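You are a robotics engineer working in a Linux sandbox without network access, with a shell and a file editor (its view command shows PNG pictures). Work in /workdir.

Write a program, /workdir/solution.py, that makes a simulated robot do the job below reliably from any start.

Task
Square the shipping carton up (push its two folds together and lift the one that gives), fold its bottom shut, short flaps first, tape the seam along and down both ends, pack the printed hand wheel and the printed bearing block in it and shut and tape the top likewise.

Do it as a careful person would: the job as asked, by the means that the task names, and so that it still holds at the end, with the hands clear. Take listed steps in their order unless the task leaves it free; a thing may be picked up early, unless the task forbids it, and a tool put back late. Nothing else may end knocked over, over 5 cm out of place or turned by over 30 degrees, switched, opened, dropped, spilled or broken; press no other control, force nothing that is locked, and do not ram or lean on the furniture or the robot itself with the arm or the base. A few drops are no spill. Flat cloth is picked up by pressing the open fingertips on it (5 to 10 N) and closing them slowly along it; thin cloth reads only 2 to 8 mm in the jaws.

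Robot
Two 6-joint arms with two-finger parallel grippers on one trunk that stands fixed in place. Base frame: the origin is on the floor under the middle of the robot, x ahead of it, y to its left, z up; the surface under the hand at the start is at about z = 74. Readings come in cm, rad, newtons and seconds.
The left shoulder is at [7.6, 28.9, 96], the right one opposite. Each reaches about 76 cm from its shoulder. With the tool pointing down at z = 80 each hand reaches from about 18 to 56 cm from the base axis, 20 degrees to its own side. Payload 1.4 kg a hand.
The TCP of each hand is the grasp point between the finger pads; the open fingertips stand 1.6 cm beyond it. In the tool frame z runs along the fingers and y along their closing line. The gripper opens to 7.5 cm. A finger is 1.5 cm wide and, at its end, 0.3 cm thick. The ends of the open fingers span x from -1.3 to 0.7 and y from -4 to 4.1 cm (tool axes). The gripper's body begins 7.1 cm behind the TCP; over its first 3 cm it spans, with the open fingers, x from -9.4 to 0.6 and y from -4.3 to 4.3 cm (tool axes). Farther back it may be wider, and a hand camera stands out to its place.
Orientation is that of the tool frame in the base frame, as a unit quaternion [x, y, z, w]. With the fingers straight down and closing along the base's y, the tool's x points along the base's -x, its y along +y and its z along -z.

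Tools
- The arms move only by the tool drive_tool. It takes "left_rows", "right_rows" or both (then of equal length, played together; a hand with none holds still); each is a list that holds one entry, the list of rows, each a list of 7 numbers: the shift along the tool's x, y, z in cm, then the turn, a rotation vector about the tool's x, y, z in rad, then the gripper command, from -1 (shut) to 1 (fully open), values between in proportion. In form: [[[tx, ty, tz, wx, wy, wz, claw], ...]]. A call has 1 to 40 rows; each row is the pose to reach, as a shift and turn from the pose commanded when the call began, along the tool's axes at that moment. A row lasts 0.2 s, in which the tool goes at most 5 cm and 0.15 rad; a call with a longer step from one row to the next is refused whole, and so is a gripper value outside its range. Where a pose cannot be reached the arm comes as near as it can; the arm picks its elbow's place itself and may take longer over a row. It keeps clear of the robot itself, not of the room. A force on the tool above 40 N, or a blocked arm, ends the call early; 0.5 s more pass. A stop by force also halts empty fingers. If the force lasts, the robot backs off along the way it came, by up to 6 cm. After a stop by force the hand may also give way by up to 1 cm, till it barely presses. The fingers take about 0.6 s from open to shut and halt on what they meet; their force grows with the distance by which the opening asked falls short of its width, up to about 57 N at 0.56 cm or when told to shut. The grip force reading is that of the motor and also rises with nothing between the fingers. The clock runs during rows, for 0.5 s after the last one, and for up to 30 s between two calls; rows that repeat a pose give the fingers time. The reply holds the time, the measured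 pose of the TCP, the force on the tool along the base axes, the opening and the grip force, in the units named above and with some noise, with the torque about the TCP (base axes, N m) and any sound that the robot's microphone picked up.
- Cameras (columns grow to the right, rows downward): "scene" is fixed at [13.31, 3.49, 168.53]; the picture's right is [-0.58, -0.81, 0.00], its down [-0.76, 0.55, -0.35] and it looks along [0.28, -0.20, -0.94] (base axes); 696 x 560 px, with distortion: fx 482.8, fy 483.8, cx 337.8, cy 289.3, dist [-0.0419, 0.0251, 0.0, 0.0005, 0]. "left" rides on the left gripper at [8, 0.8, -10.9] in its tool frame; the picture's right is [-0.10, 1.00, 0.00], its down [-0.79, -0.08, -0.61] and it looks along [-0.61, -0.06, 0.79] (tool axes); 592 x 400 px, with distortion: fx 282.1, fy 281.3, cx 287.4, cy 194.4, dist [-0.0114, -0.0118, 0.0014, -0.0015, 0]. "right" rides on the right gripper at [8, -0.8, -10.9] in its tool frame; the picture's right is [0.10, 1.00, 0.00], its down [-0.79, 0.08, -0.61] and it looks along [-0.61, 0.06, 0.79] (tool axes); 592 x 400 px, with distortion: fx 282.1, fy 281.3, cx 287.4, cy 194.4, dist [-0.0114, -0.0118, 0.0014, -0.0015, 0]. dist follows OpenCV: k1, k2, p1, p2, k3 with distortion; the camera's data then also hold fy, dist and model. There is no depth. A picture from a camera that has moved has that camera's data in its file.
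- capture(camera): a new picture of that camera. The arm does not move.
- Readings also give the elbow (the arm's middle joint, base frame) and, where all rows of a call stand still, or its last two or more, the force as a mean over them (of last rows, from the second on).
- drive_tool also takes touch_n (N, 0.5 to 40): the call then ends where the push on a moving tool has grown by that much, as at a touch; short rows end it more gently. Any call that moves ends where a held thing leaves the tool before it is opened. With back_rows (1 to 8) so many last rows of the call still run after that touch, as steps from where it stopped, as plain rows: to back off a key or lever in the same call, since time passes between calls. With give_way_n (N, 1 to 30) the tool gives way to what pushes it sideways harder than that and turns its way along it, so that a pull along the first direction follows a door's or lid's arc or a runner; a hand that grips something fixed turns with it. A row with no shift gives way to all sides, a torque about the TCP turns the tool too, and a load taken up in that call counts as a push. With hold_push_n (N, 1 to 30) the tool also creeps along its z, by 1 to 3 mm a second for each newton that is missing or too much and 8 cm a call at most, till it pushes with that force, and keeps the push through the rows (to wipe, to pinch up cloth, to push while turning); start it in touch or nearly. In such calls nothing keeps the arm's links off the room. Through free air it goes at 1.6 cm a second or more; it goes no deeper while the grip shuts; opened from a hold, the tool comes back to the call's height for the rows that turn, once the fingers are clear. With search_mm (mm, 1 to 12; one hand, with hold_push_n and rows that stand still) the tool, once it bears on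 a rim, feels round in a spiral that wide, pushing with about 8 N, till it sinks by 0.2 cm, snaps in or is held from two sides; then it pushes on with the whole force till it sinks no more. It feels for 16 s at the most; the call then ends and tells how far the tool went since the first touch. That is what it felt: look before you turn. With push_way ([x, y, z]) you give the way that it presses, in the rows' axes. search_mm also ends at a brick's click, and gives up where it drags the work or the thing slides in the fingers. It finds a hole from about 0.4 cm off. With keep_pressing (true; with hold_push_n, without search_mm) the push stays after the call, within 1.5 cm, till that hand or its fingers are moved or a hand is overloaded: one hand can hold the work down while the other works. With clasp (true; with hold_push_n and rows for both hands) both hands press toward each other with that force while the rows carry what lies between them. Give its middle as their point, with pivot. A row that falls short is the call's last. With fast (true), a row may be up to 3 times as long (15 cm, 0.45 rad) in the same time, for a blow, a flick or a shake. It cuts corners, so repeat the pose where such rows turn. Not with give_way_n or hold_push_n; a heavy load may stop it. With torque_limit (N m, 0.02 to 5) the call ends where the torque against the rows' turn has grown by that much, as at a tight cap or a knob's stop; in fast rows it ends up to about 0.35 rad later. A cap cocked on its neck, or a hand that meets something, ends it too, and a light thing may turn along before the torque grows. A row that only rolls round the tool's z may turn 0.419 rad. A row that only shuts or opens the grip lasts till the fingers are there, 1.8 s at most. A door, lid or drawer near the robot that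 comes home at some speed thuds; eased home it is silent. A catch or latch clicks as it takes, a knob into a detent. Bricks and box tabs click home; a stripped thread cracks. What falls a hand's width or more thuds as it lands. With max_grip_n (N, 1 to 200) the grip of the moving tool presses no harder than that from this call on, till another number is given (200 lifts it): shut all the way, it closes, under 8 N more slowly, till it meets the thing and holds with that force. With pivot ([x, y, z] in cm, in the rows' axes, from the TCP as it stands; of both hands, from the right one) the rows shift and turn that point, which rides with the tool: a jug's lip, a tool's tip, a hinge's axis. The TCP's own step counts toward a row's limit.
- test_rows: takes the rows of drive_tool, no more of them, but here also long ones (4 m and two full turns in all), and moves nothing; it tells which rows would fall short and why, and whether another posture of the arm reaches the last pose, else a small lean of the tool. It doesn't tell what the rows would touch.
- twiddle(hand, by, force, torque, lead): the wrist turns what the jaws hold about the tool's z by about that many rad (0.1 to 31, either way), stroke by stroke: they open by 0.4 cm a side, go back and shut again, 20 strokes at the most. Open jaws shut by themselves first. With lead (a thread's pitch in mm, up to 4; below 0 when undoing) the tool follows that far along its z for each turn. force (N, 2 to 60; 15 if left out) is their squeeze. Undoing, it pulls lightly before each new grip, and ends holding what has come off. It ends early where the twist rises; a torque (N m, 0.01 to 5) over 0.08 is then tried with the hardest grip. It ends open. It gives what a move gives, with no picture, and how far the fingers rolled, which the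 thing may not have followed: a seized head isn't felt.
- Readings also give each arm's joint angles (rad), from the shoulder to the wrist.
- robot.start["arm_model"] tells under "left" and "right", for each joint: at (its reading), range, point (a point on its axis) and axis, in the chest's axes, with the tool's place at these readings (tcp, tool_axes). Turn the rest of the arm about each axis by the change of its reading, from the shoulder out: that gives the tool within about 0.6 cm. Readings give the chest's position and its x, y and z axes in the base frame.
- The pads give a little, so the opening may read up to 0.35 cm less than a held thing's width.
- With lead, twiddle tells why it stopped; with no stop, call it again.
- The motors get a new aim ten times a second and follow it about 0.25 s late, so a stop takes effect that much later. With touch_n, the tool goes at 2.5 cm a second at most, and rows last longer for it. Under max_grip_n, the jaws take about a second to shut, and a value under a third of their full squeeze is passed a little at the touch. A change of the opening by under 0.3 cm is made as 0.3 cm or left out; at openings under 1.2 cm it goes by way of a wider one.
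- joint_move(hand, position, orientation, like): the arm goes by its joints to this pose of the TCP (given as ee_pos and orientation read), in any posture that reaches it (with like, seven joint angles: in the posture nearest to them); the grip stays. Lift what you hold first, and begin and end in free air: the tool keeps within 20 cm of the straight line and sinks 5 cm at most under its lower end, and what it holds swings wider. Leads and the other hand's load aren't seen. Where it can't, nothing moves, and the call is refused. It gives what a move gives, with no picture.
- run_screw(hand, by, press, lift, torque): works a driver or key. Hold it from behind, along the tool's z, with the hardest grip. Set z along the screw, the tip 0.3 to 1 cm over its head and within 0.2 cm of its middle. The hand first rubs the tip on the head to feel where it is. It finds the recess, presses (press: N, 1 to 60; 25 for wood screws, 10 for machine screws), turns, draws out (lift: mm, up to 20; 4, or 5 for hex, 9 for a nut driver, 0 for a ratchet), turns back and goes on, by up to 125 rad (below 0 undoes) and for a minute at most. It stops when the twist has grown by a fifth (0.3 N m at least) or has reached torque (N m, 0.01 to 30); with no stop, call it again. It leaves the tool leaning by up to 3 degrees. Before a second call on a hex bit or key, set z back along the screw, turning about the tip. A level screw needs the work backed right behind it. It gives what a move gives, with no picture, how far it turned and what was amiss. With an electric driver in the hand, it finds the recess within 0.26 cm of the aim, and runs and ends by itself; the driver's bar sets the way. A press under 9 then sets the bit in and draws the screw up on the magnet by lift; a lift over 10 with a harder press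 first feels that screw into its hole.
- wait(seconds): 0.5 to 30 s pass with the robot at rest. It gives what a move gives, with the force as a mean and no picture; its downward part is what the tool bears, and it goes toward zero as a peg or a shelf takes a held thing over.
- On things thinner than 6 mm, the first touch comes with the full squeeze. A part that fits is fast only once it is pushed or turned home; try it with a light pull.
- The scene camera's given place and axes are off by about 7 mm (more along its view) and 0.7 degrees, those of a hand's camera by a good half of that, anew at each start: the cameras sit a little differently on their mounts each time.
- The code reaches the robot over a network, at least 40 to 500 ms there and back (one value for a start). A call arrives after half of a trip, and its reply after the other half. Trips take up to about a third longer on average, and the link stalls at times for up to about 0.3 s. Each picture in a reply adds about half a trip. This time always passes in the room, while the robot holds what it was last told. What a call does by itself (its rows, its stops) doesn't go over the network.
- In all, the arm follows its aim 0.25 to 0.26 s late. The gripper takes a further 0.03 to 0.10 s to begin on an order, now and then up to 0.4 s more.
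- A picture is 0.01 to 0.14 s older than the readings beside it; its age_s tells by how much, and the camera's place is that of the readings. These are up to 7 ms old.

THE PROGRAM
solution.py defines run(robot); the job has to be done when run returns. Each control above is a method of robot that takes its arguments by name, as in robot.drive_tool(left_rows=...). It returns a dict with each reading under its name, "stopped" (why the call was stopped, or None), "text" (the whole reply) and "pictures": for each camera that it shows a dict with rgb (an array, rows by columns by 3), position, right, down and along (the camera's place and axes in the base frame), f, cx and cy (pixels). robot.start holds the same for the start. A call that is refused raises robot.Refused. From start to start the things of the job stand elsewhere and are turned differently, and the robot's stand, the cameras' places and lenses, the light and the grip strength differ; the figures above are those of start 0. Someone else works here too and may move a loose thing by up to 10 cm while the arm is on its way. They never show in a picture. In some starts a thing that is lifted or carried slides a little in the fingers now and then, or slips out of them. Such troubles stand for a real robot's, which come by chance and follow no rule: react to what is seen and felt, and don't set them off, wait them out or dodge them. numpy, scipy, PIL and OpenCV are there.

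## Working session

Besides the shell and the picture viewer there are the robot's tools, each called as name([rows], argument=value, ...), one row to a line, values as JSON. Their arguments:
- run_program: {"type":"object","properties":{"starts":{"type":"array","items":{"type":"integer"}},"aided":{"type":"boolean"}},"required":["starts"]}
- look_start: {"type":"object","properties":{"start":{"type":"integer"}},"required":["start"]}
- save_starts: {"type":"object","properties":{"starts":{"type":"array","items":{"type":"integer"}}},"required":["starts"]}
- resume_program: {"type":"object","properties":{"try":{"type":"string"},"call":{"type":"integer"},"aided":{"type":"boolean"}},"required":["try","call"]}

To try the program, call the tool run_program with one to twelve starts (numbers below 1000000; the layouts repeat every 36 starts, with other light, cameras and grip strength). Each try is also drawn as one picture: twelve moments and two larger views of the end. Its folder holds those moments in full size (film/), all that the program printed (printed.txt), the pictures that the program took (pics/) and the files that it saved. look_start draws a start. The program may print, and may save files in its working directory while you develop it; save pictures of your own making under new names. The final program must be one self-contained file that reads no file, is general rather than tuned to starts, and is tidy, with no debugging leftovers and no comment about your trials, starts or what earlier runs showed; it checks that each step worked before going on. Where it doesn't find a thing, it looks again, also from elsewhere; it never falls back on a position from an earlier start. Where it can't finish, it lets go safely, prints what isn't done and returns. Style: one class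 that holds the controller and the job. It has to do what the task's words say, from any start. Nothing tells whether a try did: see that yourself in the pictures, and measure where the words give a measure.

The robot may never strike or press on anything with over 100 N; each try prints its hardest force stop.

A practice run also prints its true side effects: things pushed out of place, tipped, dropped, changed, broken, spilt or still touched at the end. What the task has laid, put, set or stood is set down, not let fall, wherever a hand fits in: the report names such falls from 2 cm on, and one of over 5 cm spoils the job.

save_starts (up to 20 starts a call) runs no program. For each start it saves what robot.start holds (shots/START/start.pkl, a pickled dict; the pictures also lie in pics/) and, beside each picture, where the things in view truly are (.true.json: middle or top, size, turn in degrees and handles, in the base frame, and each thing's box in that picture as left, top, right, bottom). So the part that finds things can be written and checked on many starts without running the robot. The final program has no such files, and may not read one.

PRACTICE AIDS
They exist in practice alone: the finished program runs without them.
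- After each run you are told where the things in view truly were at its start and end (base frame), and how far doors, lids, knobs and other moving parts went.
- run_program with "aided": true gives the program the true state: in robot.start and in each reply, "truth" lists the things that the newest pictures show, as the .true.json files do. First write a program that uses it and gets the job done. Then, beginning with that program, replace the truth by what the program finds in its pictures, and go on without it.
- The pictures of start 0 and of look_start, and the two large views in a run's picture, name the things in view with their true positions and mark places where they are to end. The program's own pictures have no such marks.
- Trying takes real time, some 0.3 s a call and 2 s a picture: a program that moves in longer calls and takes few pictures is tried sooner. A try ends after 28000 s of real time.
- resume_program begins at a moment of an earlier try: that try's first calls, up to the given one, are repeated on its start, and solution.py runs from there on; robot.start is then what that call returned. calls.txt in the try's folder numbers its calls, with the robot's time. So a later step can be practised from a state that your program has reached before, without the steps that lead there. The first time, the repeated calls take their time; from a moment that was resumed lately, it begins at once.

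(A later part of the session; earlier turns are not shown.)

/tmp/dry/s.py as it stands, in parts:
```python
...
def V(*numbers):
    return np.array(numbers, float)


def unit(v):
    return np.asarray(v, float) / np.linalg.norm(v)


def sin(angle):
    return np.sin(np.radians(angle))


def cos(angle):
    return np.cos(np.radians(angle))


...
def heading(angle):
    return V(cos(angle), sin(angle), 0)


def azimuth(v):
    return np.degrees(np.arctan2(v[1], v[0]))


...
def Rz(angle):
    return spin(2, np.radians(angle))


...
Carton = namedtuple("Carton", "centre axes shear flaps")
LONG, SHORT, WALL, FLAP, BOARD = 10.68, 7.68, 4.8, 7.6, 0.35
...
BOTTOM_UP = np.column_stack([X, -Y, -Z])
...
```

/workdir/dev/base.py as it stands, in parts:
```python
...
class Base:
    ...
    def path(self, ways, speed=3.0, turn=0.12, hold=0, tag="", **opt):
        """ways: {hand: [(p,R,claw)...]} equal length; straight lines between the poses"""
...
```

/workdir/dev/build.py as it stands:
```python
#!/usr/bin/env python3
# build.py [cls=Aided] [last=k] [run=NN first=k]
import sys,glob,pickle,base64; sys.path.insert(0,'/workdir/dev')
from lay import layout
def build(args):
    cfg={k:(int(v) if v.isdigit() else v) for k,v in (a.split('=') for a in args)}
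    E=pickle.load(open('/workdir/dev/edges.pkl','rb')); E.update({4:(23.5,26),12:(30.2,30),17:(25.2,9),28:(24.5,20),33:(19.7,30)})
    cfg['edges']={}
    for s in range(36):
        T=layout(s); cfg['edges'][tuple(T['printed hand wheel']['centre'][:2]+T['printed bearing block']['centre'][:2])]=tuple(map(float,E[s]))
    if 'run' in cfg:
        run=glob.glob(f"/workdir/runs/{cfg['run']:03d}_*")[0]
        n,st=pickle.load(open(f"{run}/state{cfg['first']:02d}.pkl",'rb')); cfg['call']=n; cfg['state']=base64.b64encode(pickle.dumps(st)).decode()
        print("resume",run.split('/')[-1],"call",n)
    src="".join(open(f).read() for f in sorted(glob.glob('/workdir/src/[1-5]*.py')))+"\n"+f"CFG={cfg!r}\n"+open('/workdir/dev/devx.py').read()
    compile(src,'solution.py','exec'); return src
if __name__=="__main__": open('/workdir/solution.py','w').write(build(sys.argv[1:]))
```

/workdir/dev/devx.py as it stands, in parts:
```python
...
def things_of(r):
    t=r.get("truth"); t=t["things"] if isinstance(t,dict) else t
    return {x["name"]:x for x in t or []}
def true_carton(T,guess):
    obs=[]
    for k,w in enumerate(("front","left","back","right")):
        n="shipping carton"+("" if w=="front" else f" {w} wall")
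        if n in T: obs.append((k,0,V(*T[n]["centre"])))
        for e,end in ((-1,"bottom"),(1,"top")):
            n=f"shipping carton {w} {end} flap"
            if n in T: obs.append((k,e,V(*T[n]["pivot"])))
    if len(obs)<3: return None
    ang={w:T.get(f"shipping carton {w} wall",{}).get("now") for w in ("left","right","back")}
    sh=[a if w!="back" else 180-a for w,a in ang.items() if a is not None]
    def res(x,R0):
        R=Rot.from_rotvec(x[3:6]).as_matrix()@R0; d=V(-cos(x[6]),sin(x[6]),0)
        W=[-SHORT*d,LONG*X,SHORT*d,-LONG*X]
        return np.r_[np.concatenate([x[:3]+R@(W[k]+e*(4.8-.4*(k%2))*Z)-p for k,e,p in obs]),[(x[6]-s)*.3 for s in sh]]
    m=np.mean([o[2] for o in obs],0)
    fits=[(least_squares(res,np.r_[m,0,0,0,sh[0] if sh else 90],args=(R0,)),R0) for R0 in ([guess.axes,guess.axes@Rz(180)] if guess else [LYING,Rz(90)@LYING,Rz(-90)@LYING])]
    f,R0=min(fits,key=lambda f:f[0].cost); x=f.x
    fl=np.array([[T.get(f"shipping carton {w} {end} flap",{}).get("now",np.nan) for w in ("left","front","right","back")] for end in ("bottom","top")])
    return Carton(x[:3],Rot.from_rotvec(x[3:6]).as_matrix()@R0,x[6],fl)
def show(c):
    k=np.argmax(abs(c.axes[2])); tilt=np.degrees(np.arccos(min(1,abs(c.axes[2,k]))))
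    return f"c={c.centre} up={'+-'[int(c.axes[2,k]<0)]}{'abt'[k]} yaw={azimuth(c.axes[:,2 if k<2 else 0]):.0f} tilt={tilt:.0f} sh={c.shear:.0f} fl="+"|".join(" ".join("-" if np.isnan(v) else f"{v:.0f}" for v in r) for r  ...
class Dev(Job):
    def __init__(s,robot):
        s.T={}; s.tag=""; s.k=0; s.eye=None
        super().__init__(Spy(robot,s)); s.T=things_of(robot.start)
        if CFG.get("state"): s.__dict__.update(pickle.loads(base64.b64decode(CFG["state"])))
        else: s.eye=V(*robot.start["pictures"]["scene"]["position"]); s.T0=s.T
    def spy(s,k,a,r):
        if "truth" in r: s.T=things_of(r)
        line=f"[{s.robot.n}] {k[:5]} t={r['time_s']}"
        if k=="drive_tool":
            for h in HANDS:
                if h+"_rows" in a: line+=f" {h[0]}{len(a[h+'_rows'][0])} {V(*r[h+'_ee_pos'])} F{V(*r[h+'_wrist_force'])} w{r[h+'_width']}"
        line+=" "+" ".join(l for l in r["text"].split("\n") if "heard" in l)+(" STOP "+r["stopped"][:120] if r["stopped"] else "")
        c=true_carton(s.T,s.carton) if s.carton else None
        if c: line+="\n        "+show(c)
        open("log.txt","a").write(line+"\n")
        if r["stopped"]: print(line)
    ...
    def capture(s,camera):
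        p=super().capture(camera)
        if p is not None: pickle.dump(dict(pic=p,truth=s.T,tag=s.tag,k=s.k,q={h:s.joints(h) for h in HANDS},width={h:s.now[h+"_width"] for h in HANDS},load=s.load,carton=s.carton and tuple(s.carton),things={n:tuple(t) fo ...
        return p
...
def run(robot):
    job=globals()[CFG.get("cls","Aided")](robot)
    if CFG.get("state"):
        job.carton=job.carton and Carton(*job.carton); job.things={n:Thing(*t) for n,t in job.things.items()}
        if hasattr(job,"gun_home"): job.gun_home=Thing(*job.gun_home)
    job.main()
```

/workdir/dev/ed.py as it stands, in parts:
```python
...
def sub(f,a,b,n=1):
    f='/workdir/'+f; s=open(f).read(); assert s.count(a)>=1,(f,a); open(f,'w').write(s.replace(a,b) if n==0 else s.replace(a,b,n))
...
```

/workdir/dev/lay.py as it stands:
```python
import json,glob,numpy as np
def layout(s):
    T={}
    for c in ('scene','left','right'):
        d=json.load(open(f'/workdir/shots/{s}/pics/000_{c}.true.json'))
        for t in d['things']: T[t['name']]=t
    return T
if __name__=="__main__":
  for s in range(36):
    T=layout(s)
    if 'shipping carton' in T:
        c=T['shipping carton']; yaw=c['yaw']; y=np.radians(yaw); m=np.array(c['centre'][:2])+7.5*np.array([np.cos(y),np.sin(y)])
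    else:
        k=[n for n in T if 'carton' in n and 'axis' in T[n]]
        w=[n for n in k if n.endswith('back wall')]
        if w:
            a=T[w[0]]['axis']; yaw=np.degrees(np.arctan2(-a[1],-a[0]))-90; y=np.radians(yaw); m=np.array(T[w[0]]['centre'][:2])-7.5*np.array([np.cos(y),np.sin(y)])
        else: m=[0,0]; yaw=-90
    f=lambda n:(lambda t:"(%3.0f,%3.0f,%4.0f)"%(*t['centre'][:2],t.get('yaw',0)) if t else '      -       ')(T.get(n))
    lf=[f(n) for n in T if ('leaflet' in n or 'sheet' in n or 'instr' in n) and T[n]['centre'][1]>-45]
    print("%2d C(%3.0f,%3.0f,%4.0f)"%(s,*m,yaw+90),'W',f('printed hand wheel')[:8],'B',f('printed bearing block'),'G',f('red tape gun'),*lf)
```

```bash
cd /workdir; cat src/5_tape.py; cat dev/ed.py dev/show.sh
```

```text
    # ---------------------------------------------------------------- the tape gun

    def gun_pose(self, gun, hold, grip=GUN_GRIP):
        return gun.centre + Rz(gun.yaw) @ grip, Rz(gun.yaw) @ hold

    def taping_ease(self, gun):
        """How well the right hand can take the gun for taping as it lies."""
        pose = self.gun_pose(gun, GUN_HOLD)
        return self.ease("right", [pose, self.above(pose, 8)], 5.2, ("gun", "arm"))

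    def take_gun(self, hold, grip=GUN_GRIP):
        for _ in range(4):
            planned = self.things["gun"]
            self.travel({"right": (*self.above(self.gun_pose(planned, hold, grip), 8), 6.5)})
            gun = self.things["gun"] = self.see_close("right", "gun")
            if np.linalg.norm(gun.centre - planned.centre) > 2.5:
                raise Trouble("the gun was moved")
            pose = self.gun_pose(gun, hold, grip)
            self.follow({"right": [self.above(pose, 5), pose]}, speed=1.5)
            if 1.5 < self.grip("right", 0) < 3.2:
                del self.things["gun"]
                self.load["right"] = np.column_stack([(GUN_BALLS[:, :3] - grip) @ hold, GUN_BALLS[:, 3]])
                return gun
            self.follow({"right": [(*pose, 6.5), self.above(pose, 8)]})
        raise Trouble("the gun could not be gripped")

    def carrying(self, pose, hold, grip, share=1.0):
        return pushing("right", pose, ((GUN_MIDDLE - grip) @ hold, share * GUN_WEIGHT * Z))

    def set_gun_down(self, gun, hold, grip=GUN_GRIP):
        pose = self.gun_pose(gun, hold, grip)
        self.follow({"right": [self.carrying((pose[0] + 0.6 * Z, pose[1]), hold, grip), pose]}, speed=1)
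        self.let_go("right", "gun")
        self.things["gun"] = gun
        self.follow({"right": [self.above(pose, 8)]}, hold=0)

    def swivel_gun(self, goal):
        """Takes the gun from its handle's end and lays it at the goal."""
        gun, options = self.things["gun"], []
        for pitch, back in product((0, 12, 24, 36), (0, 2.5)):
            hold, grip = Ry(-pitch) @ DOWN, GUN_GRIP - back * X
            poses = [self.gun_pose(place, hold, grip) for place in (gun, goal)]
            ease = self.ease("right", poses + [self.above(pose, 8) for pose in poses], 5.2, ("gun", "arm"))
            options.append((ease - pitch / 200 - back / 10, hold, grip))
        _, hold, grip = max(options, key=lambda option: option[0])
        gun = self.take_gun(hold, grip)
        first, last = (self.gun_pose(place, hold, grip) for place in (gun, goal))
        self.follow({"right": [self.carrying((p + 2 * Z, R), hold, grip) for p, R in
                               (first, between(first, last, 0.5), last)]}, speed=1.2, turn=0.09, hold=0)
        self.set_gun_down(goal, hold, grip)

    def ready_gun(self):
        """Lays the gun so that the hand gets the grip that taping needs."""
        gun = self.things["gun"]
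        if self.taping_ease(gun) > 0.5:
            return
        handle, options = gun.centre + Rz(gun.yaw) @ GUN_GRIP, []
        handle[0] = min(handle[0], max(self.edge + 11, 33))
        for yaw in range(20, 85, 5):
            goal = Thing(handle - Rz(yaw) @ GUN_GRIP, yaw)
            options.append((self.taping_ease(goal) - yaw / 1000, goal))
        self.swivel_gun(max(options, key=lambda option: option[0])[1])

    def put_gun_back(self):
        self.swivel_gun(self.gun_home)

    # ---------------------------------------------------------------- taping

    def seam_axes(self):
        """Axes along the seam away from the robot, to its left and up."""
        return Rz(self.long_axis())

    def roller_command(self, place, pitch, force=(0, 0, 0)):
        """The command that puts the gun's roller at a place; place and force are in the seam's axes."""
        seam = self.seam_axes()
        gun = seam @ Ry(pitch) @ Rx(90)
        pose = (self.rim() + BOARD / 2 * Z + seam @ place + gun @ (GUN_GRIP - ROLLER), gun @ GUN_HOLD)
        return pushing("right", pose, ((GUN_MIDDLE - GUN_GRIP) @ GUN_HOLD, GUN_WEIGHT * Z),
                       ((ROLLER - GUN_GRIP) @ GUN_HOLD, seam @ force))

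    def roller(self):
        """Where the readings put the roller, in the seam's axes."""
        p, R = self.pose("right")
        return (p + R @ GUN_HOLD.T @ (ROLLER - GUN_GRIP) - self.rim() - BOARD / 2 * Z) @ self.seam_axes()

    def roll(self, place, pitch, force=(0, 0, 0), steer=(1, 1, 1), tries=1, speed=0.8):
        """Moves the roller and corrects its place along the axes that are steered. Tells whether tape was drawn."""
        drawn = False
        for _ in range(tries):
            self.follow({"right": [self.roller_command(place + self.trim, pitch, force)]}, speed=speed)
            drawn |= "rip" in self.heard
            error = (place - self.roller()) * steer
            self.trim = np.clip(self.trim + 0.7 * error, -3, 3)
            if np.abs(error).max() < 0.3:
                break
        return drawn

    def feel(self, place, pitch, toward, force):
        """Pushes the gun on a face of the carton that it should meet at this place. Gives how much farther it is."""
        steer = 1 - np.abs(toward)
        for depth in (0, 1.5, 3):
            self.roll(place + depth * toward, pitch, force * toward, steer)
            if (self.roller() - place) @ toward < depth + 0.6:
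                return (self.roller() - place) @ toward
        raise Trouble("the gun does not meet the carton")

    def press_seam(self, along, stops, skews):
        """The left hand's commands for bearing on both long flaps: one for each (height, force, opening)."""
        def commands(skew, tilt):
            R = leaning(heading(self.long_axis() + skew), tilt)
            return [(*touching("left", self.rim() + self.seam_axes() @ V(along, 0, BOARD / 2 + height), R, -force * Z,
                               V(0.6, 0, 1.6)), width) for height, force, width in stops]
        return max((commands(*way) for way in product(skews, (42, 50, 58))), key=lambda poses: self.ease("left", poses))

    def tape(self):
        """Holds the long flaps down and rolls tape up the far wall, along the seam and down the near wall."""
        self.give_room("right")
        rest = self.take_gun(GUN_HOLD)
        self.follow({"right": [self.carrying((self.aim["right"][0] + 7 * Z, self.aim["right"][1]), GUN_HOLD, GUN_GRIP)]},
                    speed=1.2, hold=0)
        for _ in range(3):
            hold = self.press_seam(-3, ((7, 0, 7.5), (4, 0, 7.5), (2, 6, 7), (0, 12, 5)), (-25,))
            self.travel({"left": hold[0]})
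            if not self.moved():
                break
        self.follow({"left": hold[1:]}, speed=1)
        anchor = self.press_seam(5, ((5, 0, 1.5), (0.3, 0, 1.5), (0, 10, 1.5)), (-60, -45))
        if self.tip("left")[2] > self.rim()[2] + 2.2:
            raise Trouble("the long flaps don't lie flat")
        self.set_flaps(1, 90)

        self.trim, beside, end = np.zeros(3), -(SHORT + BOARD / 2 + 2.9), LONG + BOARD / 2 + ROLLER_RADIUS
        clear = V(7.5, beside - 2.5, -3)
        self.travel({"right": self.roller_command(clear, 86)}, speed=2.5)
        aside = self.feel(V(7.5, beside, -3), 86, Y, 2.5)
        self.roll(clear, 86, steer=(1, 0, 1))

        def seam(along, height):
            return V(along, aside, height)
        self.follow({"right": [self.roller_command(V(end + 2.5, beside - 2, -4) + self.trim, 88)]}, hold=0)
        self.roll(seam(end + 2.2, -5.5), 88, tries=2, speed=1.5)
        far = end + self.feel(seam(end, -5.5), 88, -X, 2.5) * -1
        for height in (-5.5, -3.8, -2.1, -0.6):
            self.roll(seam(far, height), 88, V(-4.5, 0, 0), (0, 1, 1))
        self.roll(seam(far + 0.6, -0.4), 88, steer=(0, 1, 0))
        self.roll(seam(far + 0.3, 2.8), 86, tries=2)
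        self.roll(seam(far - 2.2, 2.6), 84, tries=2)
        top = ROLLER_RADIUS - self.feel(seam(far - 2.2, ROLLER_RADIUS), 84, -Z, 4)
        for along in np.arange(far - 2.2, far - 2 * end + 2.4, -1.8):
            pitch = np.interp(along, (-9.5, -7, -2, 3, 9), (42, 50, 65, 78, 83))
            if 0.9 <= along < 2.7:
                self.follow({"left": [hold[1][:2], hold[0][:2]]}, speed=1.5, hold=0)
                self.travel({"left": self.shifted("left", self.seam_axes() @ V(-2, 20, 2))})
            if along < far - 2 * end + 4.2:
                self.travel({"left": anchor[0]})
                self.follow({"left": anchor[1:]}, speed=1)
            self.roll(seam(along, top), pitch, V(-1, 0, -7), (1, 1, 0))
            top = self.roller()[2]
        near = far - 2 * end
        self.roll(seam(near + 2.3, top), 40, V(-1, 0, -5.5), (1, 1, 0), tries=2)
        self.roll(seam(near + 1.5, top), 38, V(-1, 0, -3), (1, 1, 0), tries=2)
        self.roll(seam(near + 0.5, top + 0.5), 36, V(-1, 0, 0), (1, 1, 0), tries=2)
        self.roll(seam(near - 1.8, top), 35, V(-1, 0, 0), tries=2)
        self.roll(seam(near - 1.8, top - 2.6), 35, V(0, 0, -1), tries=3)
        near += self.feel(seam(near, top - 2.6), 35, X, 2.5)
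        for depth in (2.6, 4.1, 5.5, 6.8):
            self.roll(seam(near, top - depth), 32 + depth, V(4, 0, -1.5), (0, 1, 1))
        self.roll(seam(near - 2.5, top - 7), 50, steer=(0, 0, 0))
        self.follow({"right": [self.roller_command(seam(near - 3, 8), 60)]}, speed=1.5)
        self.follow({"left": anchor[:1]}, hold=0)
        self.give_room("right")
        pose = self.gun_pose(rest, GUN_HOLD)
        self.travel({"right": self.carrying((pose[0] + 7 * Z, pose[1]), GUN_HOLD, GUN_GRIP)}, speed=2.5)
        self.set_gun_down(rest, GUN_HOLD)
        self.see_carton()

    # ---------------------------------------------------------------- the job

    def steps(self):
        def shut(top):
            return [("turn", lambda: self.turn(self.work_place(top), 90)), ("fold short", lambda: self.fold(0)),
                    ("turn back", lambda: self.turn(self.work_place(top), self.work_yaw(top))), ("fold long", lambda: self.fold(1)),
                    ("ready gun", self.ready_gun), ("tape", self.tape)]
        return [("survey", self.survey), ("make room", self.make_room), ("slide", self.slide), ("square", self.square),
                ("stand up", self.stand_up), *shut(False), ("tumble", self.tumble), ("tumble", self.tumble),
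                ("pack block", lambda: self.pack("block")), ("pack wheel", lambda: self.pack("wheel")),
                *shut(True), ("put gun back", self.put_gun_back), ("clear", self.look)]

import re
def sub(f,a,b,n=1):
    f='/workdir/'+f; s=open(f).read(); assert s.count(a)>=1,(f,a); open(f,'w').write(s.replace(a,b) if n==0 else s.replace(a,b,n))
def meth(f,name,new):
    """replace a method (with its decorator) by new text"""
    f='/workdir/'+f; s=open(f).read()
    m=re.search(r"^(    @\w+\n)?    def "+name+r"\(.*?(?=^    def |^    @|^    # ----|^class |^def |\Z)",s,re.S|re.M); assert m,(f,name)
    open(f,'w').write(s[:m.start()]+(new.strip('\n')+"\n\n" if new.strip() else "")+s[m.end():])
#!/bin/bash
# show.sh n cols scale [gain]
cd /workdir; python3 dev/last.py $1 $2 $3 ${4:-1.3} >/dev/null
```

```bash
cd /workdir; python3 - <<'E'
import sys; sys.path.insert(0,'dev')
from ed import *
sub('dev/devx.py',"""t={r['time_s']}\"""","""t={r.get('time_s')}\"""")
sub('dev/devx.py',"""(" STOP "+r["stopped"][:120] if r["stopped"] else "")""","""(" STOP "+r["stopped"][:120] if r.get("stopped") else "")""")
sub('dev/devx.py',"""if r["stopped"]: print(line)""","""if r.get("stopped"): print(line)""")
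sub('dev/devx.py',"""                s.capture("scene"); return False""","""                try: s.capture("scene")
                except Exception: pass
                return False""")
E
python3 dev/build.py; ls runs | tail -3; cat dev/last.py
```

```text
042_start0
042_start22
042_start27
import sys, cv2, numpy as np, os, glob
# usage: last.py n cols scale [gain] [run] : montage of the last n pictures of the newest run
n, cols, sc = int(sys.argv[1]), int(sys.argv[2]), float(sys.argv[3])
g = float(sys.argv[4]) if len(sys.argv) > 4 else 1
run = sys.argv[5] if len(sys.argv) > 5 else sorted(glob.glob('/workdir/runs/*_start*'), key=lambda f: int(os.path.basename(f).split('_')[0]))[-1]
fs = [f for f in sorted(glob.glob(run + '/pics/*.png')) if '/000_' not in f][-n:]
ims = []
for f in fs:
    im = np.clip(cv2.imread(f) * g, 0, 255).astype(np.uint8)
    if 'scene' in f: im = cv2.resize(im, (497, 400), interpolation=cv2.INTER_AREA) if len({('scene' in x) for x in fs}) > 1 else im
    else: im = im[::-1, ::-1]
    im = cv2.resize(im, None, fx=sc, fy=sc, interpolation=cv2.INTER_CUBIC if sc > 1 else cv2.INTER_AREA)
    cv2.putText(im, os.path.basename(f)[:-4], (5, 20), 0, 0.6, (0, 0, 255), 2); ims.append(im)
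H = max(i.shape[0] for i in ims); W = max(i.shape[1] for i in ims)
ims = [cv2.copyMakeBorder(i, 0, H - i.shape[0], 0, W - i.shape[1], 0) for i in ims]
while len(ims) % cols: ims.append(np.zeros_like(ims[0]))
cv2.imwrite('/tmp/a.png', np.vstack([np.hstack(ims[i:i + cols]) for i in range(0, len(ims), cols)]))
print(run, [os.path.basename(f) for f in fs])
```

run_program(starts=[27], aided=true)

```text
start 27: the program ran to its end; ended at 4 s after 3 calls; force stops 0; side effects: none; picture: runs/043_start27/film.png
truly, at the start (base frame, cm): shipping carton middle [43.2, -5.5, 74.2], turned -90.0 degrees; printed hand wheel middle [33.0, 9.2, 75.5], turned 38.0 degrees; shipping carton inside top [39.0, -5.5, 81.8], turned -90.0 degrees; printed bearing block middle [57.3, 16.7, 75.7], turned 49.0 degrees; shipping carton back bottom flap middle [34.6, -20.5, 75.1], turned to 0.0 degrees (shut 90.0, open 0.0); shipping carton front bottom flap middle [34.6, -5.5, 74.2], turned to 0.0 degrees (shut 90.0, open 0.0); shipping carton left bottom flap middle [35.0, -2.5, 74.8], turned to 0.0 degrees (shut 90.0, open 0.0); shipping carton back wall middle [43.2, -20.5, 75.1], turned to 178.0 degrees (shut 90.0, open 0.0); shipping carton left wall middle [43.2, -2.5, 74.8], turned to 2.0 degrees (shut 90.0, open 0.0); shipping carton back top flap middle [51.8, -20.5, 75.1], turned to 0.0 degrees (shut 90.0, open 0.0); shipping carton front top flap middle [51.8, -5.5, 74.2], turned to 0.0 degrees (shut 90.0, open 0.0); shipping carton left top flap middle [51.4, -2.5, 74.8], turned to 0.0 degrees (shut 90.0, open 0.0); red tape gun middle [46.6, -44.1, 76.9], turned 10.0 degrees
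truly, at the end (base frame, cm): shipping carton middle [43.2, -5.5, 74.2], turned -90.0 degrees; printed hand wheel middle [33.0, 9.2, 75.5], turned 38.0 degrees; shipping carton inside top [39.0, -5.5, 81.8], turned -90.0 degrees; printed bearing block middle [57.3, 16.7, 75.7], turned 49.0 degrees; stepper driver middle [37.7, -64.5, 75.1], turned -90.0 degrees; stepper driver middle [41.5, -59.0, 75.1], turned 82.0 degrees; fan mount middle [34.2, -81.0, 74.7], turned -90.0 degrees; stepper driver middle [45.2, -64.5, 75.1], turned -98.0 degrees; stepper driver middle [48.9, -59.0, 75.1], turned -5.0 degrees; red tape gun middle [46.6, -44.1, 76.9], turned 10.0 degrees; stepper driver middle [52.7, -64.5, 75.1], turned 100.0 degrees; control unit middle [48.2, -81.0, 78.6], turned -90.0 degrees
truly, parts that move: shipping carton back bottom flap turns from 90 (shut) to 0 (open) degrees: 0 at the start, 0 to 0 on the way, 0 at the end; shipping carton front bottom flap turns from 90 (shut) to 0 (open) degrees: 0 at the start, 0 to 0 on the way, 0 at the end; shipping carton left bottom flap turns from 90 (shut) to 0 (open) degrees: 0 at the start, 0 to 0 on the way, 0 at the end; shipping carton back wall turns from 90 (shut) to 0 (open) degrees: 178 at the start, 178 to 178 on the way, 178 at the end; shipping carton left wall turns from 90 (shut) to 0 (open) degrees: 2 at the start, 2 to 2 on the way, 2 at the end; shipping carton back top flap turns from 90 (shut) to 0 (open) degrees: 0 at the start, 0 to 0 on the way, 0 at the end; shipping carton front top flap turns from 90 (shut) to 0 (open) degrees: 0 at the start, 0 to 0 on the way, 0 at the end; shipping carton left top flap turns from 90 (shut) to 0 (open) degrees: 0 at the start, 0 to 0 on the way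, 0 at the end
FAIL 0 survey call 2: Trouble('no carton in truth') @ survey:1156 > adopt:1145
```

```bash
cd /workdir/runs/043_start27; ls . pics; cat log.txt calls.txt; python3 - <<'E'
import pickle,glob
for f in sorted(glob.glob('cap*.pkl')):
    d=pickle.load(open(f,'rb')); print(f,list(d['truth']))
E
```

```text
.:
calls.txt
cap002_scene.pkl
cap003_scene.pkl
film
film.png
log.txt
pics
printed.txt
solution.py
state00.pkl

pics:
000_left.json
000_left.png
000_right.json
000_right.png
000_scene.json
000_scene.png
002_scene.json
002_scene.png
003_scene.json
003_scene.png
  # STEP 0 survey
[1] drive t=3.8 r16 [ 14.2 -61.   98. ] F[-0.7  3.6 -1.9] w7.5 
[2] captu t=None 
[3] captu t=None 
1 3.8 s drive_tool
2 3.9 s capture
3 4.0 s capture
cap002_scene.pkl ['shipping carton', 'printed hand wheel', 'shipping carton inside', 'printed bearing block', 'stepper driver', 'fan mount', 'red tape gun', 'control unit']
cap003_scene.pkl ['shipping carton', 'printed hand wheel', 'shipping carton inside', 'printed bearing block', 'stepper driver', 'fan mount', 'red tape gun', 'control unit']
```

```bash
cd /workdir; ls shots/27 shots/27/pics; python3 - <<'E'
import json,glob,pickle
for s in (27,0,22):
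  for f in sorted(glob.glob(f'shots/{s}/pics/*.true.json')):
    d=json.load(open(f)); t=d['things'] if isinstance(d,dict) else d; print(f,[x['name'].replace('shipping carton','sc') for x in t])
d=pickle.load(open('runs/043_start27/cap002_scene.pkl','rb')); print(d['truth']['shipping carton'],d['truth']['shipping carton inside'])
E
cat dev/lay.py; grep -n "truth" dev/base.py | head -20
```

```text
shots/27:
pics
start.pkl

shots/27/pics:
000_left.json
000_left.png
000_left.true.json
000_right.json
000_right.png
000_right.true.json
000_scene.json
000_scene.png
000_scene.true.json
shots/27/pics/000_left.true.json ['sc', 'printed hand wheel', 'sc inside', 'printed bearing block', 'sc back bottom flap', 'sc front bottom flap', 'sc left bottom flap', 'sc back wall', 'sc left wall', 'sc back top flap', 'sc front top flap', 'sc left top flap', 'red tape gun']
shots/27/pics/000_right.true.json ['sc', 'printed hand wheel', 'sc inside', 'printed bearing block', 'sc back bottom flap', 'sc front bottom flap', 'sc left bottom flap', 'sc back wall', 'sc left wall', 'sc back top flap', 'sc front top flap', 'sc left top flap', 'red tape gun']
shots/27/pics/000_scene.true.json ['sc', 'printed hand wheel', 'sc inside', 'printed bearing block', 'sc back bottom flap', 'sc front bottom flap', 'sc left bottom flap', 'sc back wall', 'sc left wall', 'sc back top flap', 'sc front top flap', 'sc left top flap', 'red tape gun']
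shots/0/pics/000_left.true.json ['sc', 'printed hand wheel', 'sc inside', 'printed bearing block', 'sc back wall', 'sc back bottom flap', 'sc left wall', 'sc front bottom flap', 'sc back top flap', 'sc left bottom flap', 'sc front top flap', 'sc left top flap', 'red tape gun']
shots/0/pics/000_right.true.json ['sc', 'printed hand wheel', 'sc inside', 'printed bearing block', 'sc back wall', 'sc back bottom flap', 'sc left wall', 'sc front bottom flap', 'sc back top flap', 'sc left bottom flap', 'sc front top flap', 'sc left top flap', 'red tape gun']
shots/0/pics/000_scene.true.json ['sc', 'printed hand wheel', 'sc inside', 'printed bearing block', 'sc back wall', 'sc back bottom flap', 'sc left wall', 'sc front bottom flap', 'sc back top flap', 'sc left bottom flap', 'sc front top flap', 'sc left top flap', 'red tape gun']
shots/22/pics/000_left.true.json ['sc', 'printed hand wheel', 'sc inside', 'printed bearing block', 'sc front bottom flap', 'sc left bottom flap', 'sc back bottom flap', 'sc left wall', 'sc back wall', 'sc left top flap', 'sc front top flap', 'sc back top flap']
shots/22/pics/000_right.true.json ['sc', 'printed hand wheel', 'sc inside', 'printed bearing block', 'sc front bottom flap', 'sc left bottom flap', 'sc back bottom flap', 'sc left wall', 'sc back wall', 'sc left top flap', 'sc front top flap', 'sc back top flap']
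shots/22/pics/000_scene.true.json ['sc', 'printed hand wheel', 'sc inside', 'printed bearing block', 'sc front bottom flap', 'sc left bottom flap', 'sc back bottom flap', 'sc left wall', 'sc back wall', 'sc left top flap', 'sc front top flap', 'sc back top flap']
{'name': 'shipping carton', 'centre': [43.2, -5.5, 74.2], 'size': [21.0, 9.6, 0.4], 'yaw': -90.0, 'tilt': 0, 'foot_top_z': [74.0, 74.3]} {'name': 'shipping carton inside', 'top': [39.0, -5.5, 81.8], 'size': [19.8, 13.8], 'yaw': -90.0}
import json,glob,numpy as np
def layout(s):
    T={}
    for c in ('scene','left','right'):
        d=json.load(open(f'/workdir/shots/{s}/pics/000_{c}.true.json'))
        for t in d['things']: T[t['name']]=t
    return T
if __name__=="__main__":
  for s in range(36):
    T=layout(s)
    if 'shipping carton' in T:
        c=T['shipping carton']; yaw=c['yaw']; y=np.radians(yaw); m=np.array(c['centre'][:2])+7.5*np.array([np.cos(y),np.sin(y)])
    else:
        k=[n for n in T if 'carton' in n and 'axis' in T[n]]
        w=[n for n in k if n.endswith('back wall')]
        if w:
            a=T[w[0]]['axis']; yaw=np.degrees(np.arctan2(-a[1],-a[0]))-90; y=np.radians(yaw); m=np.array(T[w[0]]['centre'][:2])-7.5*np.array([np.cos(y),np.sin(y)])
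        else: m=[0,0]; yaw=-90
    f=lambda n:(lambda t:"(%3.0f,%3.0f,%4.0f)"%(*t['centre'][:2],t.get('yaw',0)) if t else '      -       ')(T.get(n))
    lf=[f(n) for n in T if ('leaflet' in n or 'sheet' in n or 'instr' in n) and T[n]['centre'][1]>-45]
    print("%2d C(%3.0f,%3.0f,%4.0f)"%(s,*m,yaw+90),'W',f('printed hand wheel')[:8],'B',f('printed bearing block'),'G',f('red tape gun'),*lf)
91:        if "truth" in self.now: self.tell(self.now["truth"]); open("truth.txt", "a").write(repr((self.now["time_s"], self.now["truth"])) + "\n")
157:    def tell(self, truth):
158:        things = truth["things"] if isinstance(truth, dict) else truth
159:        self.truth = {t["name"]: t for t in things}
165:        print("      truth:", " ".join(sorted(s,key=lambda x:(x[0]!="C","@" in x, x[1:3]))))
217:    return np.mean([b.truth["shipping carton " + n]["centre"] for n in ("left wall", "right wall")], 0)
221:def C(b, n): return np.array(b.truth["shipping carton " + n]["centre"])
233:    w = {n: C(b, n + " wall") for n in ("left", "right", "back") if "shipping carton " + n + " wall" in b.truth}
234:    w["front"] = np.array(b.truth["shipping carton"]["centre"]); return w
236:    w = walls(b); e = Rz(b.truth["shipping carton"]["yaw"]) @ V(1, 0, 0)
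254:            tr=b.truth.get("red tape gun"); x=""
```

```bash
cd /workdir; for r in $(ls -d runs/0[2-3]*_start* | tail -12); do [ -f $r/truth.txt ] && python3 - $r <<'E'
import sys
r=sys.argv[1]; last=None; out=[]
for l in open(r+'/truth.txt'):
    t,tr=eval(l); th=tr['things'] if isinstance(tr,dict) else tr
    k=(sum('carton' in x['name'] for x in th),sum('carton' not in x['name'] for x in th))
    if k!=last: out.append(k)
    last=k
print(r,out)
E
done; cat runs/043_start27/pics/002_scene.json | head -c 600; python3 -c "
import json;d=json.load(open('/workdir/shots/27/pics/000_scene.true.json'));print({k:v for k,v in d.items() if k!='things'});print(d['things'][4]);print(d['things'][7])"
```

```text
runs/037_start27 [(12, 2), (13, 2), (12, 2)]
runs/038_start27 [(10, 6), (11, 2), (12, 2), (11, 2), (10, 3)]
runs/039_start27 [(10, 3), (11, 3), (10, 3), (11, 3)]
{"position": [-2.89, 18.55, 216.5], "right": [-0.4377, -0.8991, 0.0], "down": [-0.8401, 0.409, -0.3563], "along": [0.3204, -0.156, -0.9344], "f": 732.0, "cx": 337.8, "cy": 289.3, "fy": 733.6, "dist": [-0.0419, 0.0251, 0.0, 0.0005, 0], "model": "radial", "age_s": 0.052}{'time_s': 0.0}
{'name': 'shipping carton back bottom flap', 'centre': [34.6, -20.5, 75.1], 'handles': [[31.6, -23.9, 75.1]], 'moves': 'turns', 'axis': [0.0, -1.0, 0.0], 'pivot': [38.4, -20.5, 75.1], 'now': 0.0, 'shut_open': [90.0, 0.0], 'box': [378, 265, 484, 338]}
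{'name': 'shipping carton back wall', 'centre': [43.2, -20.5, 75.1], 'moves': 'turns', 'axis': [-1.0, 0.0, 0.0], 'pivot': [43.2, -31.0, 74.9], 'now': 178.0, 'shut_open': [90.0, 0.0], 'box': [355, 256, 467, 307]}
```

View /workdir/runs/043_start27/pics/002_scene.png

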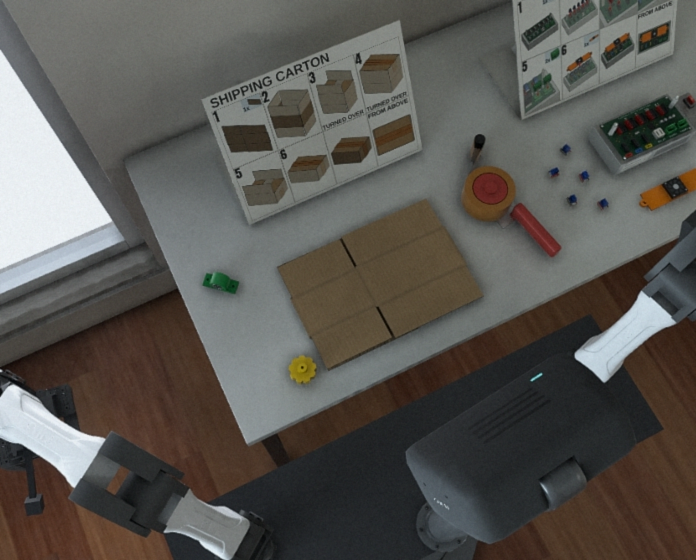

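```bash
cd /workdir; ls runs/*/truth.txt | wc -l; python3 - <<'E'
import glob,sys,numpy as np
src="".join(open(f).read() for f in sorted(glob.glob('/workdir/src/[1-5]*.py')))+"\nCFG={}\n"+open('/workdir/dev/devx.py').read()
exec(src)
seen=set()
for f in sorted(glob.glob('runs/*/truth.txt')):
    g=None
    for l in list(open(f))[::3]:
        t,tr=eval(l); T=things_of({'truth':tr})
        if 'shipping carton inside' not in T or sum('carton' in n for n in T)<10: continue
        best=None
        c=true_carton(T,g) if g else true_carton(T,Carton(0,Rz(0)@BOTTOM_UP,90,0))
        if c is None: continue
        key=(tuple(np.round(c.axes[2]*2)),round(c.shear/40))
        if key in seen: continue
        seen.add(key)
        s=T['shipping carton']; i=T['shipping carton inside']
        print(f[5:8],show(c)[:60],'|',(V(*i['top'])-V(*s['centre']))@c.axes,'yaw',s['yaw'],i['yaw'],'az0',round(azimuth(c.axes[:,0])),'tilt',s['tilt'],s['size'])
E
```

```text
5
037 c=[44.6 -9.  86.4] up=-t yaw=-5 tilt=0 sh=88 fl=90 88 90 90| | [ 0.   7.7 -4.2] yaw 175.0 175.0 az0 -5 tilt 90 [21.0, 9.6, 0.4]
040 c=[ 44.5 -12.   74.7] up=+b yaw=0 tilt=0 sh=2 fl=0 0 - 0|0 0 | [-0.   7.6 -4.2] yaw -90.0 -90.0 az0 90 tilt 0 [21.0, 9.6, 0.4]
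```

```bash
cd /workdir; python3 - <<'E'
import sys; sys.path.insert(0,'dev')
from ed import *
sub('dev/devx.py',"""    if len(obs)<3: return None
""","""    if len(obs)<5:
        if "shipping carton" not in T or "shipping carton inside" not in T: return None
        f=V(*T["shipping carton"]["centre"]); v=V(*T["shipping carton inside"]["top"])-f; a=-heading(T["shipping carton"]["yaw"])
        if abs(v@a)>1.5: return None
        R=Rot.align_vectors([a,unit(v)],[X,unit(V(0,7.6,-4.2))],weights=[1,5])[0].as_matrix(); sh=LAST[0]
        return Carton(f+SHORT*R@V(-cos(sh),sin(sh),0),R,sh,np.full((2,4),np.nan))
""")
sub('dev/devx.py',"def true_carton(T,guess):","LAST=[2.0]\ndef true_carton(T,guess):")
sub('dev/devx.py',"""    return Carton(x[:3],Rot.from_rotvec(x[3:6]).as_matrix()@R0,x[6],fl)""","""    LAST[0]=x[6]
    return Carton(x[:3],Rot.from_rotvec(x[3:6]).as_matrix()@R0,x[6],fl)""")
sub('dev/devx.py',"""        job.carton=job.carton and Carton(*job.carton);""","""        job.carton=job.carton and Carton(*job.carton); LAST[0]=job.carton.shear if job.carton else 2;""")
sub('dev/devx.py',"""dict(pic=p,truth=s.T,""","""dict(pic=p,truth=s.T,true=(lambda c:c and tuple(c))(true_carton(s.T,s.carton)),flaps=s.flaps,""")
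sub('dev/devx.py',"""        if c: line+="\\n        "+show(c)""","""        if c: line+="\\n        "+show(c); s.flaps=np.where(np.isnan(c.flaps),s.flaps,c.flaps)""")
sub('dev/devx.py',"""s.T={}; s.tag="";""","""s.T={}; s.flaps=np.zeros((2,4)); s.tag="";""")
E
python3 dev/build.py
```

```text
(no output)
```

run_program(starts=[27], aided=true)

```text
start 27: the program ran to its end; ended at 86 s after 31 calls; force stops 0; side effects: none; picture: runs/044_start27/film.png
truly, at the start (base frame, cm): shipping carton middle [43.2, -5.5, 74.2], turned -90.0 degrees; printed hand wheel middle [33.0, 9.2, 75.5], turned 38.0 degrees; shipping carton inside top [39.0, -5.5, 81.8], turned -90.0 degrees; printed bearing block middle [57.3, 16.7, 75.7], turned 49.0 degrees; shipping carton back bottom flap middle [34.6, -20.5, 75.1], turned to 0.0 degrees (shut 90.0, open 0.0); shipping carton front bottom flap middle [34.6, -5.5, 74.2], turned to 0.0 degrees (shut 90.0, open 0.0); shipping carton left bottom flap middle [35.0, -2.5, 74.8], turned to 0.0 degrees (shut 90.0, open 0.0); shipping carton back wall middle [43.2, -20.5, 75.1], turned to 178.0 degrees (shut 90.0, open 0.0); shipping carton left wall middle [43.2, -2.5, 74.8], turned to 2.0 degrees (shut 90.0, open 0.0); shipping carton back top flap middle [51.8, -20.5, 75.1], turned to 0.0 degrees (shut 90.0, open 0.0); shipping carton front top flap middle [51.8, -5.5, 74.2], turned to 0.0 degrees (shut 90.0, open 0.0); shipping carton left top flap middle [51.4, -2.5, 74.8], turned to 0.0 degrees (shut 90.0, open 0.0); red tape gun middle [46.6, -44.1, 76.9], turned 10.0 degrees
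truly, at the end (base frame, cm): shipping carton middle [43.6, -4.3, 74.2], turned -94.0 degrees; printed hand wheel middle [33.2, 12.2, 75.5], turned 5.0 degrees; shipping carton inside top [39.4, -4.0, 81.8], turned -94.0 degrees; printed bearing block middle [57.3, 16.7, 75.7], turned 49.0 degrees; shipping carton back bottom flap middle [34.0, -18.7, 75.1], turned to 0.0 degrees (shut 90.0, open 0.0); shipping carton right bottom flap middle [34.2, -21.7, 74.4], turned to 0.0 degrees (shut 90.0, open 0.0); shipping carton back wall middle [42.6, -19.2, 75.1], turned to 178.0 degrees (shut 90.0, open 0.0); shipping carton front bottom flap middle [35.0, -3.7, 74.2], turned to 0.0 degrees (shut 90.0, open 0.0); shipping carton left bottom flap middle [35.5, -0.8, 74.8], turned to 0.0 degrees (shut 90.0, open 0.0); shipping carton back top flap middle [51.2, -19.8, 75.1], turned to 0.0 degrees (shut 90.0, open 0.0); shipping carton left wall middle [43.8, -1.3, 74.8], turned to 2.0 degrees (shut 90.0, open 0.0); shipping carton front top flap middle [52.2, -4.8, 74.2], turned to 0.0 degrees (shut 90.0, open 0.0); shipping carton left top flap middle [52.0, -1.8, 74.8], turned to 0.0 degrees (shut 90.0, open 0.0); red tape gun middle [46.7, -44.5, 76.9], turned 9.0 degrees; stepper driver middle [41.5, -59.0, 75.1], turned 82.0 degrees; stepper driver middle [48.9, -59.0, 75.1], turned -5.0 degrees
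truly, parts that move: shipping carton back bottom flap turns from 90 (shut) to 0 (open) degrees: 0 at the start, 0 to 0 on the way, 0 at the end; shipping carton front bottom flap turns from 90 (shut) to 0 (open) degrees: 0 at the start, 0 to 0 on the way, 0 at the end; shipping carton left bottom flap turns from 90 (shut) to 0 (open) degrees: 0 at the start, 0 to 0 on the way, 0 at the end; shipping carton back wall turns from 90 (shut) to 0 (open) degrees: 178 at the start, 178 to 178 on the way, 178 at the end; shipping carton left wall turns from 90 (shut) to 0 (open) degrees: 2 at the start, 2 to 2 on the way, 2 at the end; shipping carton back top flap turns from 90 (shut) to 0 (open) degrees: 0 at the start, 0 to 0 on the way, 0 at the end; shipping carton front top flap turns from 90 (shut) to 0 (open) degrees: 0 at the start, 0 to 0 on the way, 0 at the end; shipping carton left top flap turns from 90 (shut) to 0 (open) degrees: 0 at the start, 0 to 0 on the way, 0 at the end
edge 24.5 side 24.25 foot 61.5 gun Thing(centre=array([ 46.6, -44.1,  76.9]), yaw=10.0)
FAIL 4 stand up call 30: Trouble('a pose was out of reach') @ stand_up:728 > travel:401 > play:291
```

```bash
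cd /workdir/runs/044_start27; cut -c1-190 log.txt
```

```text
  # STEP 0 survey
[1] drive t=3.8 r16 [ 14.2 -61.   98. ] F[-0.7  3.6 -1.9] w7.5 
[2] captu t=None 
  # SEEN c=[ 43.2 -13.2  74.5] up=+b yaw=0 tilt=0 sh=2 fl=- - - -|- - - - WANT None
  # STEP 1 make room
[3] drive t=7.3 l14 [33.1  9.2 82.8] F[-0.3 -0.3  0.3] w7.5 
        c=[ 43.2 -13.1  74.7] up=+b yaw=0 tilt=0 sh=2 fl=0 0 - 0|0 0 - 0
[4] captu t=None 
        c=[ 43.2 -13.1  74.7] up=+b yaw=0 tilt=0 sh=2 fl=0 0 - 0|0 0 - 0
[5] drive t=9.3 l6 [33.   9.1 76.7] F[0.6 0.6 2.1] w7.5 
        c=[ 43.2 -13.1  74.7] up=+b yaw=0 tilt=0 sh=2 fl=0 0 - 0|0 0 - 0
[6] drive t=12.2 l5 [33.   9.2 76.6] F[-0.1  0.  -0.5] w5.07 
        c=[ 43.2 -13.1  74.7] up=+b yaw=0 tilt=0 sh=2 fl=0 0 - 0|0 0 - 0
[7] drive t=13.6 l4 [33.   9.1 82.4] F[ 0.9 -0.3 -1.8] w5.07 
        c=[ 43.2 -13.1  74.7] up=+b yaw=0 tilt=0 sh=2 fl=0 0 - 0|0 0 - 0
[8] drive t=15.9 l8 [33.  12.7 82.8] F[ 3.4 -2.7 -1.3] w5.07 
        c=[ 43.2 -13.1  74.7] up=+b yaw=0 tilt=0 sh=2 fl=0 0 - 0|0 0 - 0
[9] drive t=17.7 l6 [32.9 12.7 76.9] F[-0.6 -0.1  1.1] w5.07 
        c=[ 43.2 -13.1  74.7] up=+b yaw=0 tilt=0 sh=2 fl=0 0 - 0|0 0 - 0
[10] drive t=19.3 l5 [32.9 12.7 76.8] F[ 0.9 -0.6 -0.8] w6.69 
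        c=[ 43.2 -13.1  74.7] up=+b yaw=0 tilt=0 sh=2 fl=0 0 - 0|0 0 - 0
[11] drive t=20.5 l3 [32.9 12.8 82.7] F[-0.6  0.  -1.8] w6.69 
        c=[ 43.2 -13.1  74.7] up=+b yaw=0 tilt=0 sh=2 fl=0 0 - 0|0 0 - 0
  # STEP 2 slide
[12] drive t=25.0 l14 [42.8  2.1 80.7] F[-1.3  1.4  0.4] w0.0 r14 [ 43.  -28.   80.5] F[-0.2  1.3 -0.3] w0.0 
        c=[ 43.2 -13.1  74.7] up=+b yaw=0 tilt=0 sh=2 fl=0 0 - 0|0 0 - 0
[13] captu t=None 
        c=[ 43.2 -13.1  74.7] up=+b yaw=0 tilt=0 sh=2 fl=0 0 - 0|0 0 - 0
  # SEEN c=[ 43.2 -13.1  74.7] up=+b yaw=0 tilt=0 sh=2 fl=0 0 - 0|0 0 - 0 WANT c=[ 43.2 -13.2  74.5] up=+b yaw=0 tilt=0 sh=2 fl=0 0|0 0
[14] drive t=29.3 l18 [41.5  3.9 80.4] F[ 0.3  0.5 -1.3] w0.0 r18 [ 41.6 -26.3  80.3] F[ 0.3 -0.8 -1.2] w0.0 
        c=[ 43.1 -12.5  74.7] up=+b yaw=-3 tilt=0 sh=2 fl=0 -0 - 0|0 0 - 0
[15] drive t=31.2 l6 [36.9 21.8 85.9] F[ 0.4  0.2 -1. ] w0.0 r6 [ 48.1 -29.9  97.8] F[-0.6 -0.1 -0.5] w0.0 
        c=[ 43.1 -12.5  74.7] up=+b yaw=-3 tilt=0 sh=2 fl=0 -0 - 0|0 0 - 0
[16] captu t=None 
        c=[ 43.1 -12.5  74.7] up=+b yaw=-3 tilt=0 sh=2 fl=0 -0 - 0|0 0 - 0
  # SEEN c=[ 43.1 -12.5  74.7] up=+b yaw=-3 tilt=0 sh=2 fl=0 -0 - 0|0 0 - 0 WANT c=[ 42.  -11.2  74.5] up=+b yaw=0 tilt=0 sh=2 fl=0 0|0 0
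  # STEP 3 square
[17] drive t=33.3 l7 [43.8  8.6 79.8] F[-2.4  0.8  1.6] w0.0 r7 [ 41.7 -33.6  79.7] F[ 2.  -0.9 -0.4] w0.0 
        c=[ 43.1 -12.5  74.7] up=+b yaw=-3 tilt=0 sh=2 fl=0 -0 - 0|0 0 - 0
[18] captu t=None 
        c=[ 43.1 -12.5  74.7] up=+b yaw=-3 tilt=0 sh=2 fl=0 -0 - 0|0 0 - 0
  # SEEN c=[ 43.1 -12.5  74.7] up=+b yaw=-3 tilt=0 sh=2 fl=0 -0 - 0|0 0 - 0 WANT c=[ 43.1 -12.5  74.5] up=+b yaw=-3 tilt=0 sh=2 fl=0 0|0 0
[19] drive t=35.9 l9 [43.7  8.7 75.7] F[-6.5 11.5 24.2] w0.0 r9 [ 41.6 -33.4  75.2] F[-3.   0.6 13.9] w0.0 
        c=[ 43.1 -12.5  74.7] up=+b yaw=-3 tilt=0 sh=2 fl=0 -0 - 0|0 0 - 0
[20] drive t=37.3 l4 [43.7  7.  76.4] F[-3.9  0.3  0.9] w0.0 r4 [ 41.7 -32.1  75.7] F[ 0.9 -0.2 -1. ] w0.0 
        c=[ 43.1 -12.5  74.7] up=+b yaw=-3 tilt=0 sh=2 fl=0 -0 - 0|0 0 - 0
[21] drive t=38.8 l5 [43.6  5.6 77.4] F[ 0.4 -0.8  0.3] w0.0 r5 [ 41.1 -30.4  76.7] F[-0.1 -0.5 -1.5] w0.0 
        c=[ 43.1 -11.8  74.7] up=+b yaw=-4 tilt=0 sh=2 fl=0 0 - 0|0 0 - 0
[22] drive t=41.0 l8 [43.5  3.5 77.9] F[-2.1  0.9  1.8] w0.0 r8 [ 41.  -28.5  79.3] F[ 1.6 -1.4 -1.4] w0.0 
        c=[ 43.1 -11.8  74.7] up=+b yaw=-4 tilt=0 sh=2 fl=0 0 - 0|0 0 - 0
[23] drive t=42.8 l6 [43.5  2.6 78.7] F[-1.4  0.6  0.7] w0.0 r6 [ 40.8 -27.4  80.5] F[ 2.7 -0.9 -0.2] w0.0 
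        c=[ 43.1 -11.8  74.7] up=+b yaw=-4 tilt=0 sh=2 fl=0 0 - 0|0 0 - 0
[24] drive t=51.0 l38 [43.6  5.5 76.6] F[-1.6  0.   3.5] w0.0 r38 [43.1 -8.5 87.3] F[-1.4 -1.2  0.5] w0.0 
        c=[ 43.1 -11.8  74.7] up=+b yaw=-4 tilt=0 sh=2 fl=0 0 - 0|0 0 - 0
[25] wait t=71.6 
        c=[ 43.1 -11.8  74.7] up=+b yaw=-4 tilt=0 sh=2 fl=0 0 - 0|0 0 - 0
[26] drive t=76.8 l23 [43.7  5.3 76.7] F[-0.6  0.2  1.4] w0.0 r23 [ 42.3 -25.1  95.4] F[-2.4  0.7 -1.2] w0.0 
        c=[ 43.1 -11.8  74.7] up=+b yaw=-4 tilt=0 sh=2 fl=0 0 - 0|0 0 - 0
[27] drive t=78.0 l3 [43.9  8.5 80.2] F[ 2.6 -1.  -2.8] w0.0 r3 [ 42.2 -27.1  95.4] F[-4.8  1.4 -1.8] w0.0 
        c=[ 43.1 -11.8  74.7] up=+b yaw=-4 tilt=0 sh=2 fl=0 0 - 0|0 0 - 0
[28] captu t=None 
        c=[ 43.1 -11.8  74.7] up=+b yaw=-4 tilt=0 sh=2 fl=0 0 - 0|0 0 - 0
  # SEEN c=[ 43.1 -11.8  74.7] up=+b yaw=-4 tilt=0 sh=2 fl=0 0 - 0|0 0 - 0 WANT c=[43.4 -6.1 81.9] up=+b yaw=-3 tilt=0 sh=90 fl=0 0|0 0
  # STEP 4 stand up
[29] drive t=81.6 l14 [29.9 48.1 96.8] F[ 1.3 -0.1 -0.8] w0.0 
        c=[ 43.1 -11.8  74.7] up=+b yaw=-4 tilt=0 sh=2 fl=0 0 - 0|0 0 - 0
[30] drive t=86.3 r21 [ 28.5 -19.4  84.3] F[-0.2  1.   1.1] w0.0 
        c=[ 43.1 -11.8  74.7] up=+b yaw=-4 tilt=0 sh=2 fl=0 0 - 0|0 0 - 0
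[31] captu t=None 
        c=[ 43.1 -11.8  74.7] up=+b yaw=-4 tilt=0 sh=2 fl=0 0 - 0|0 0 - 0
```

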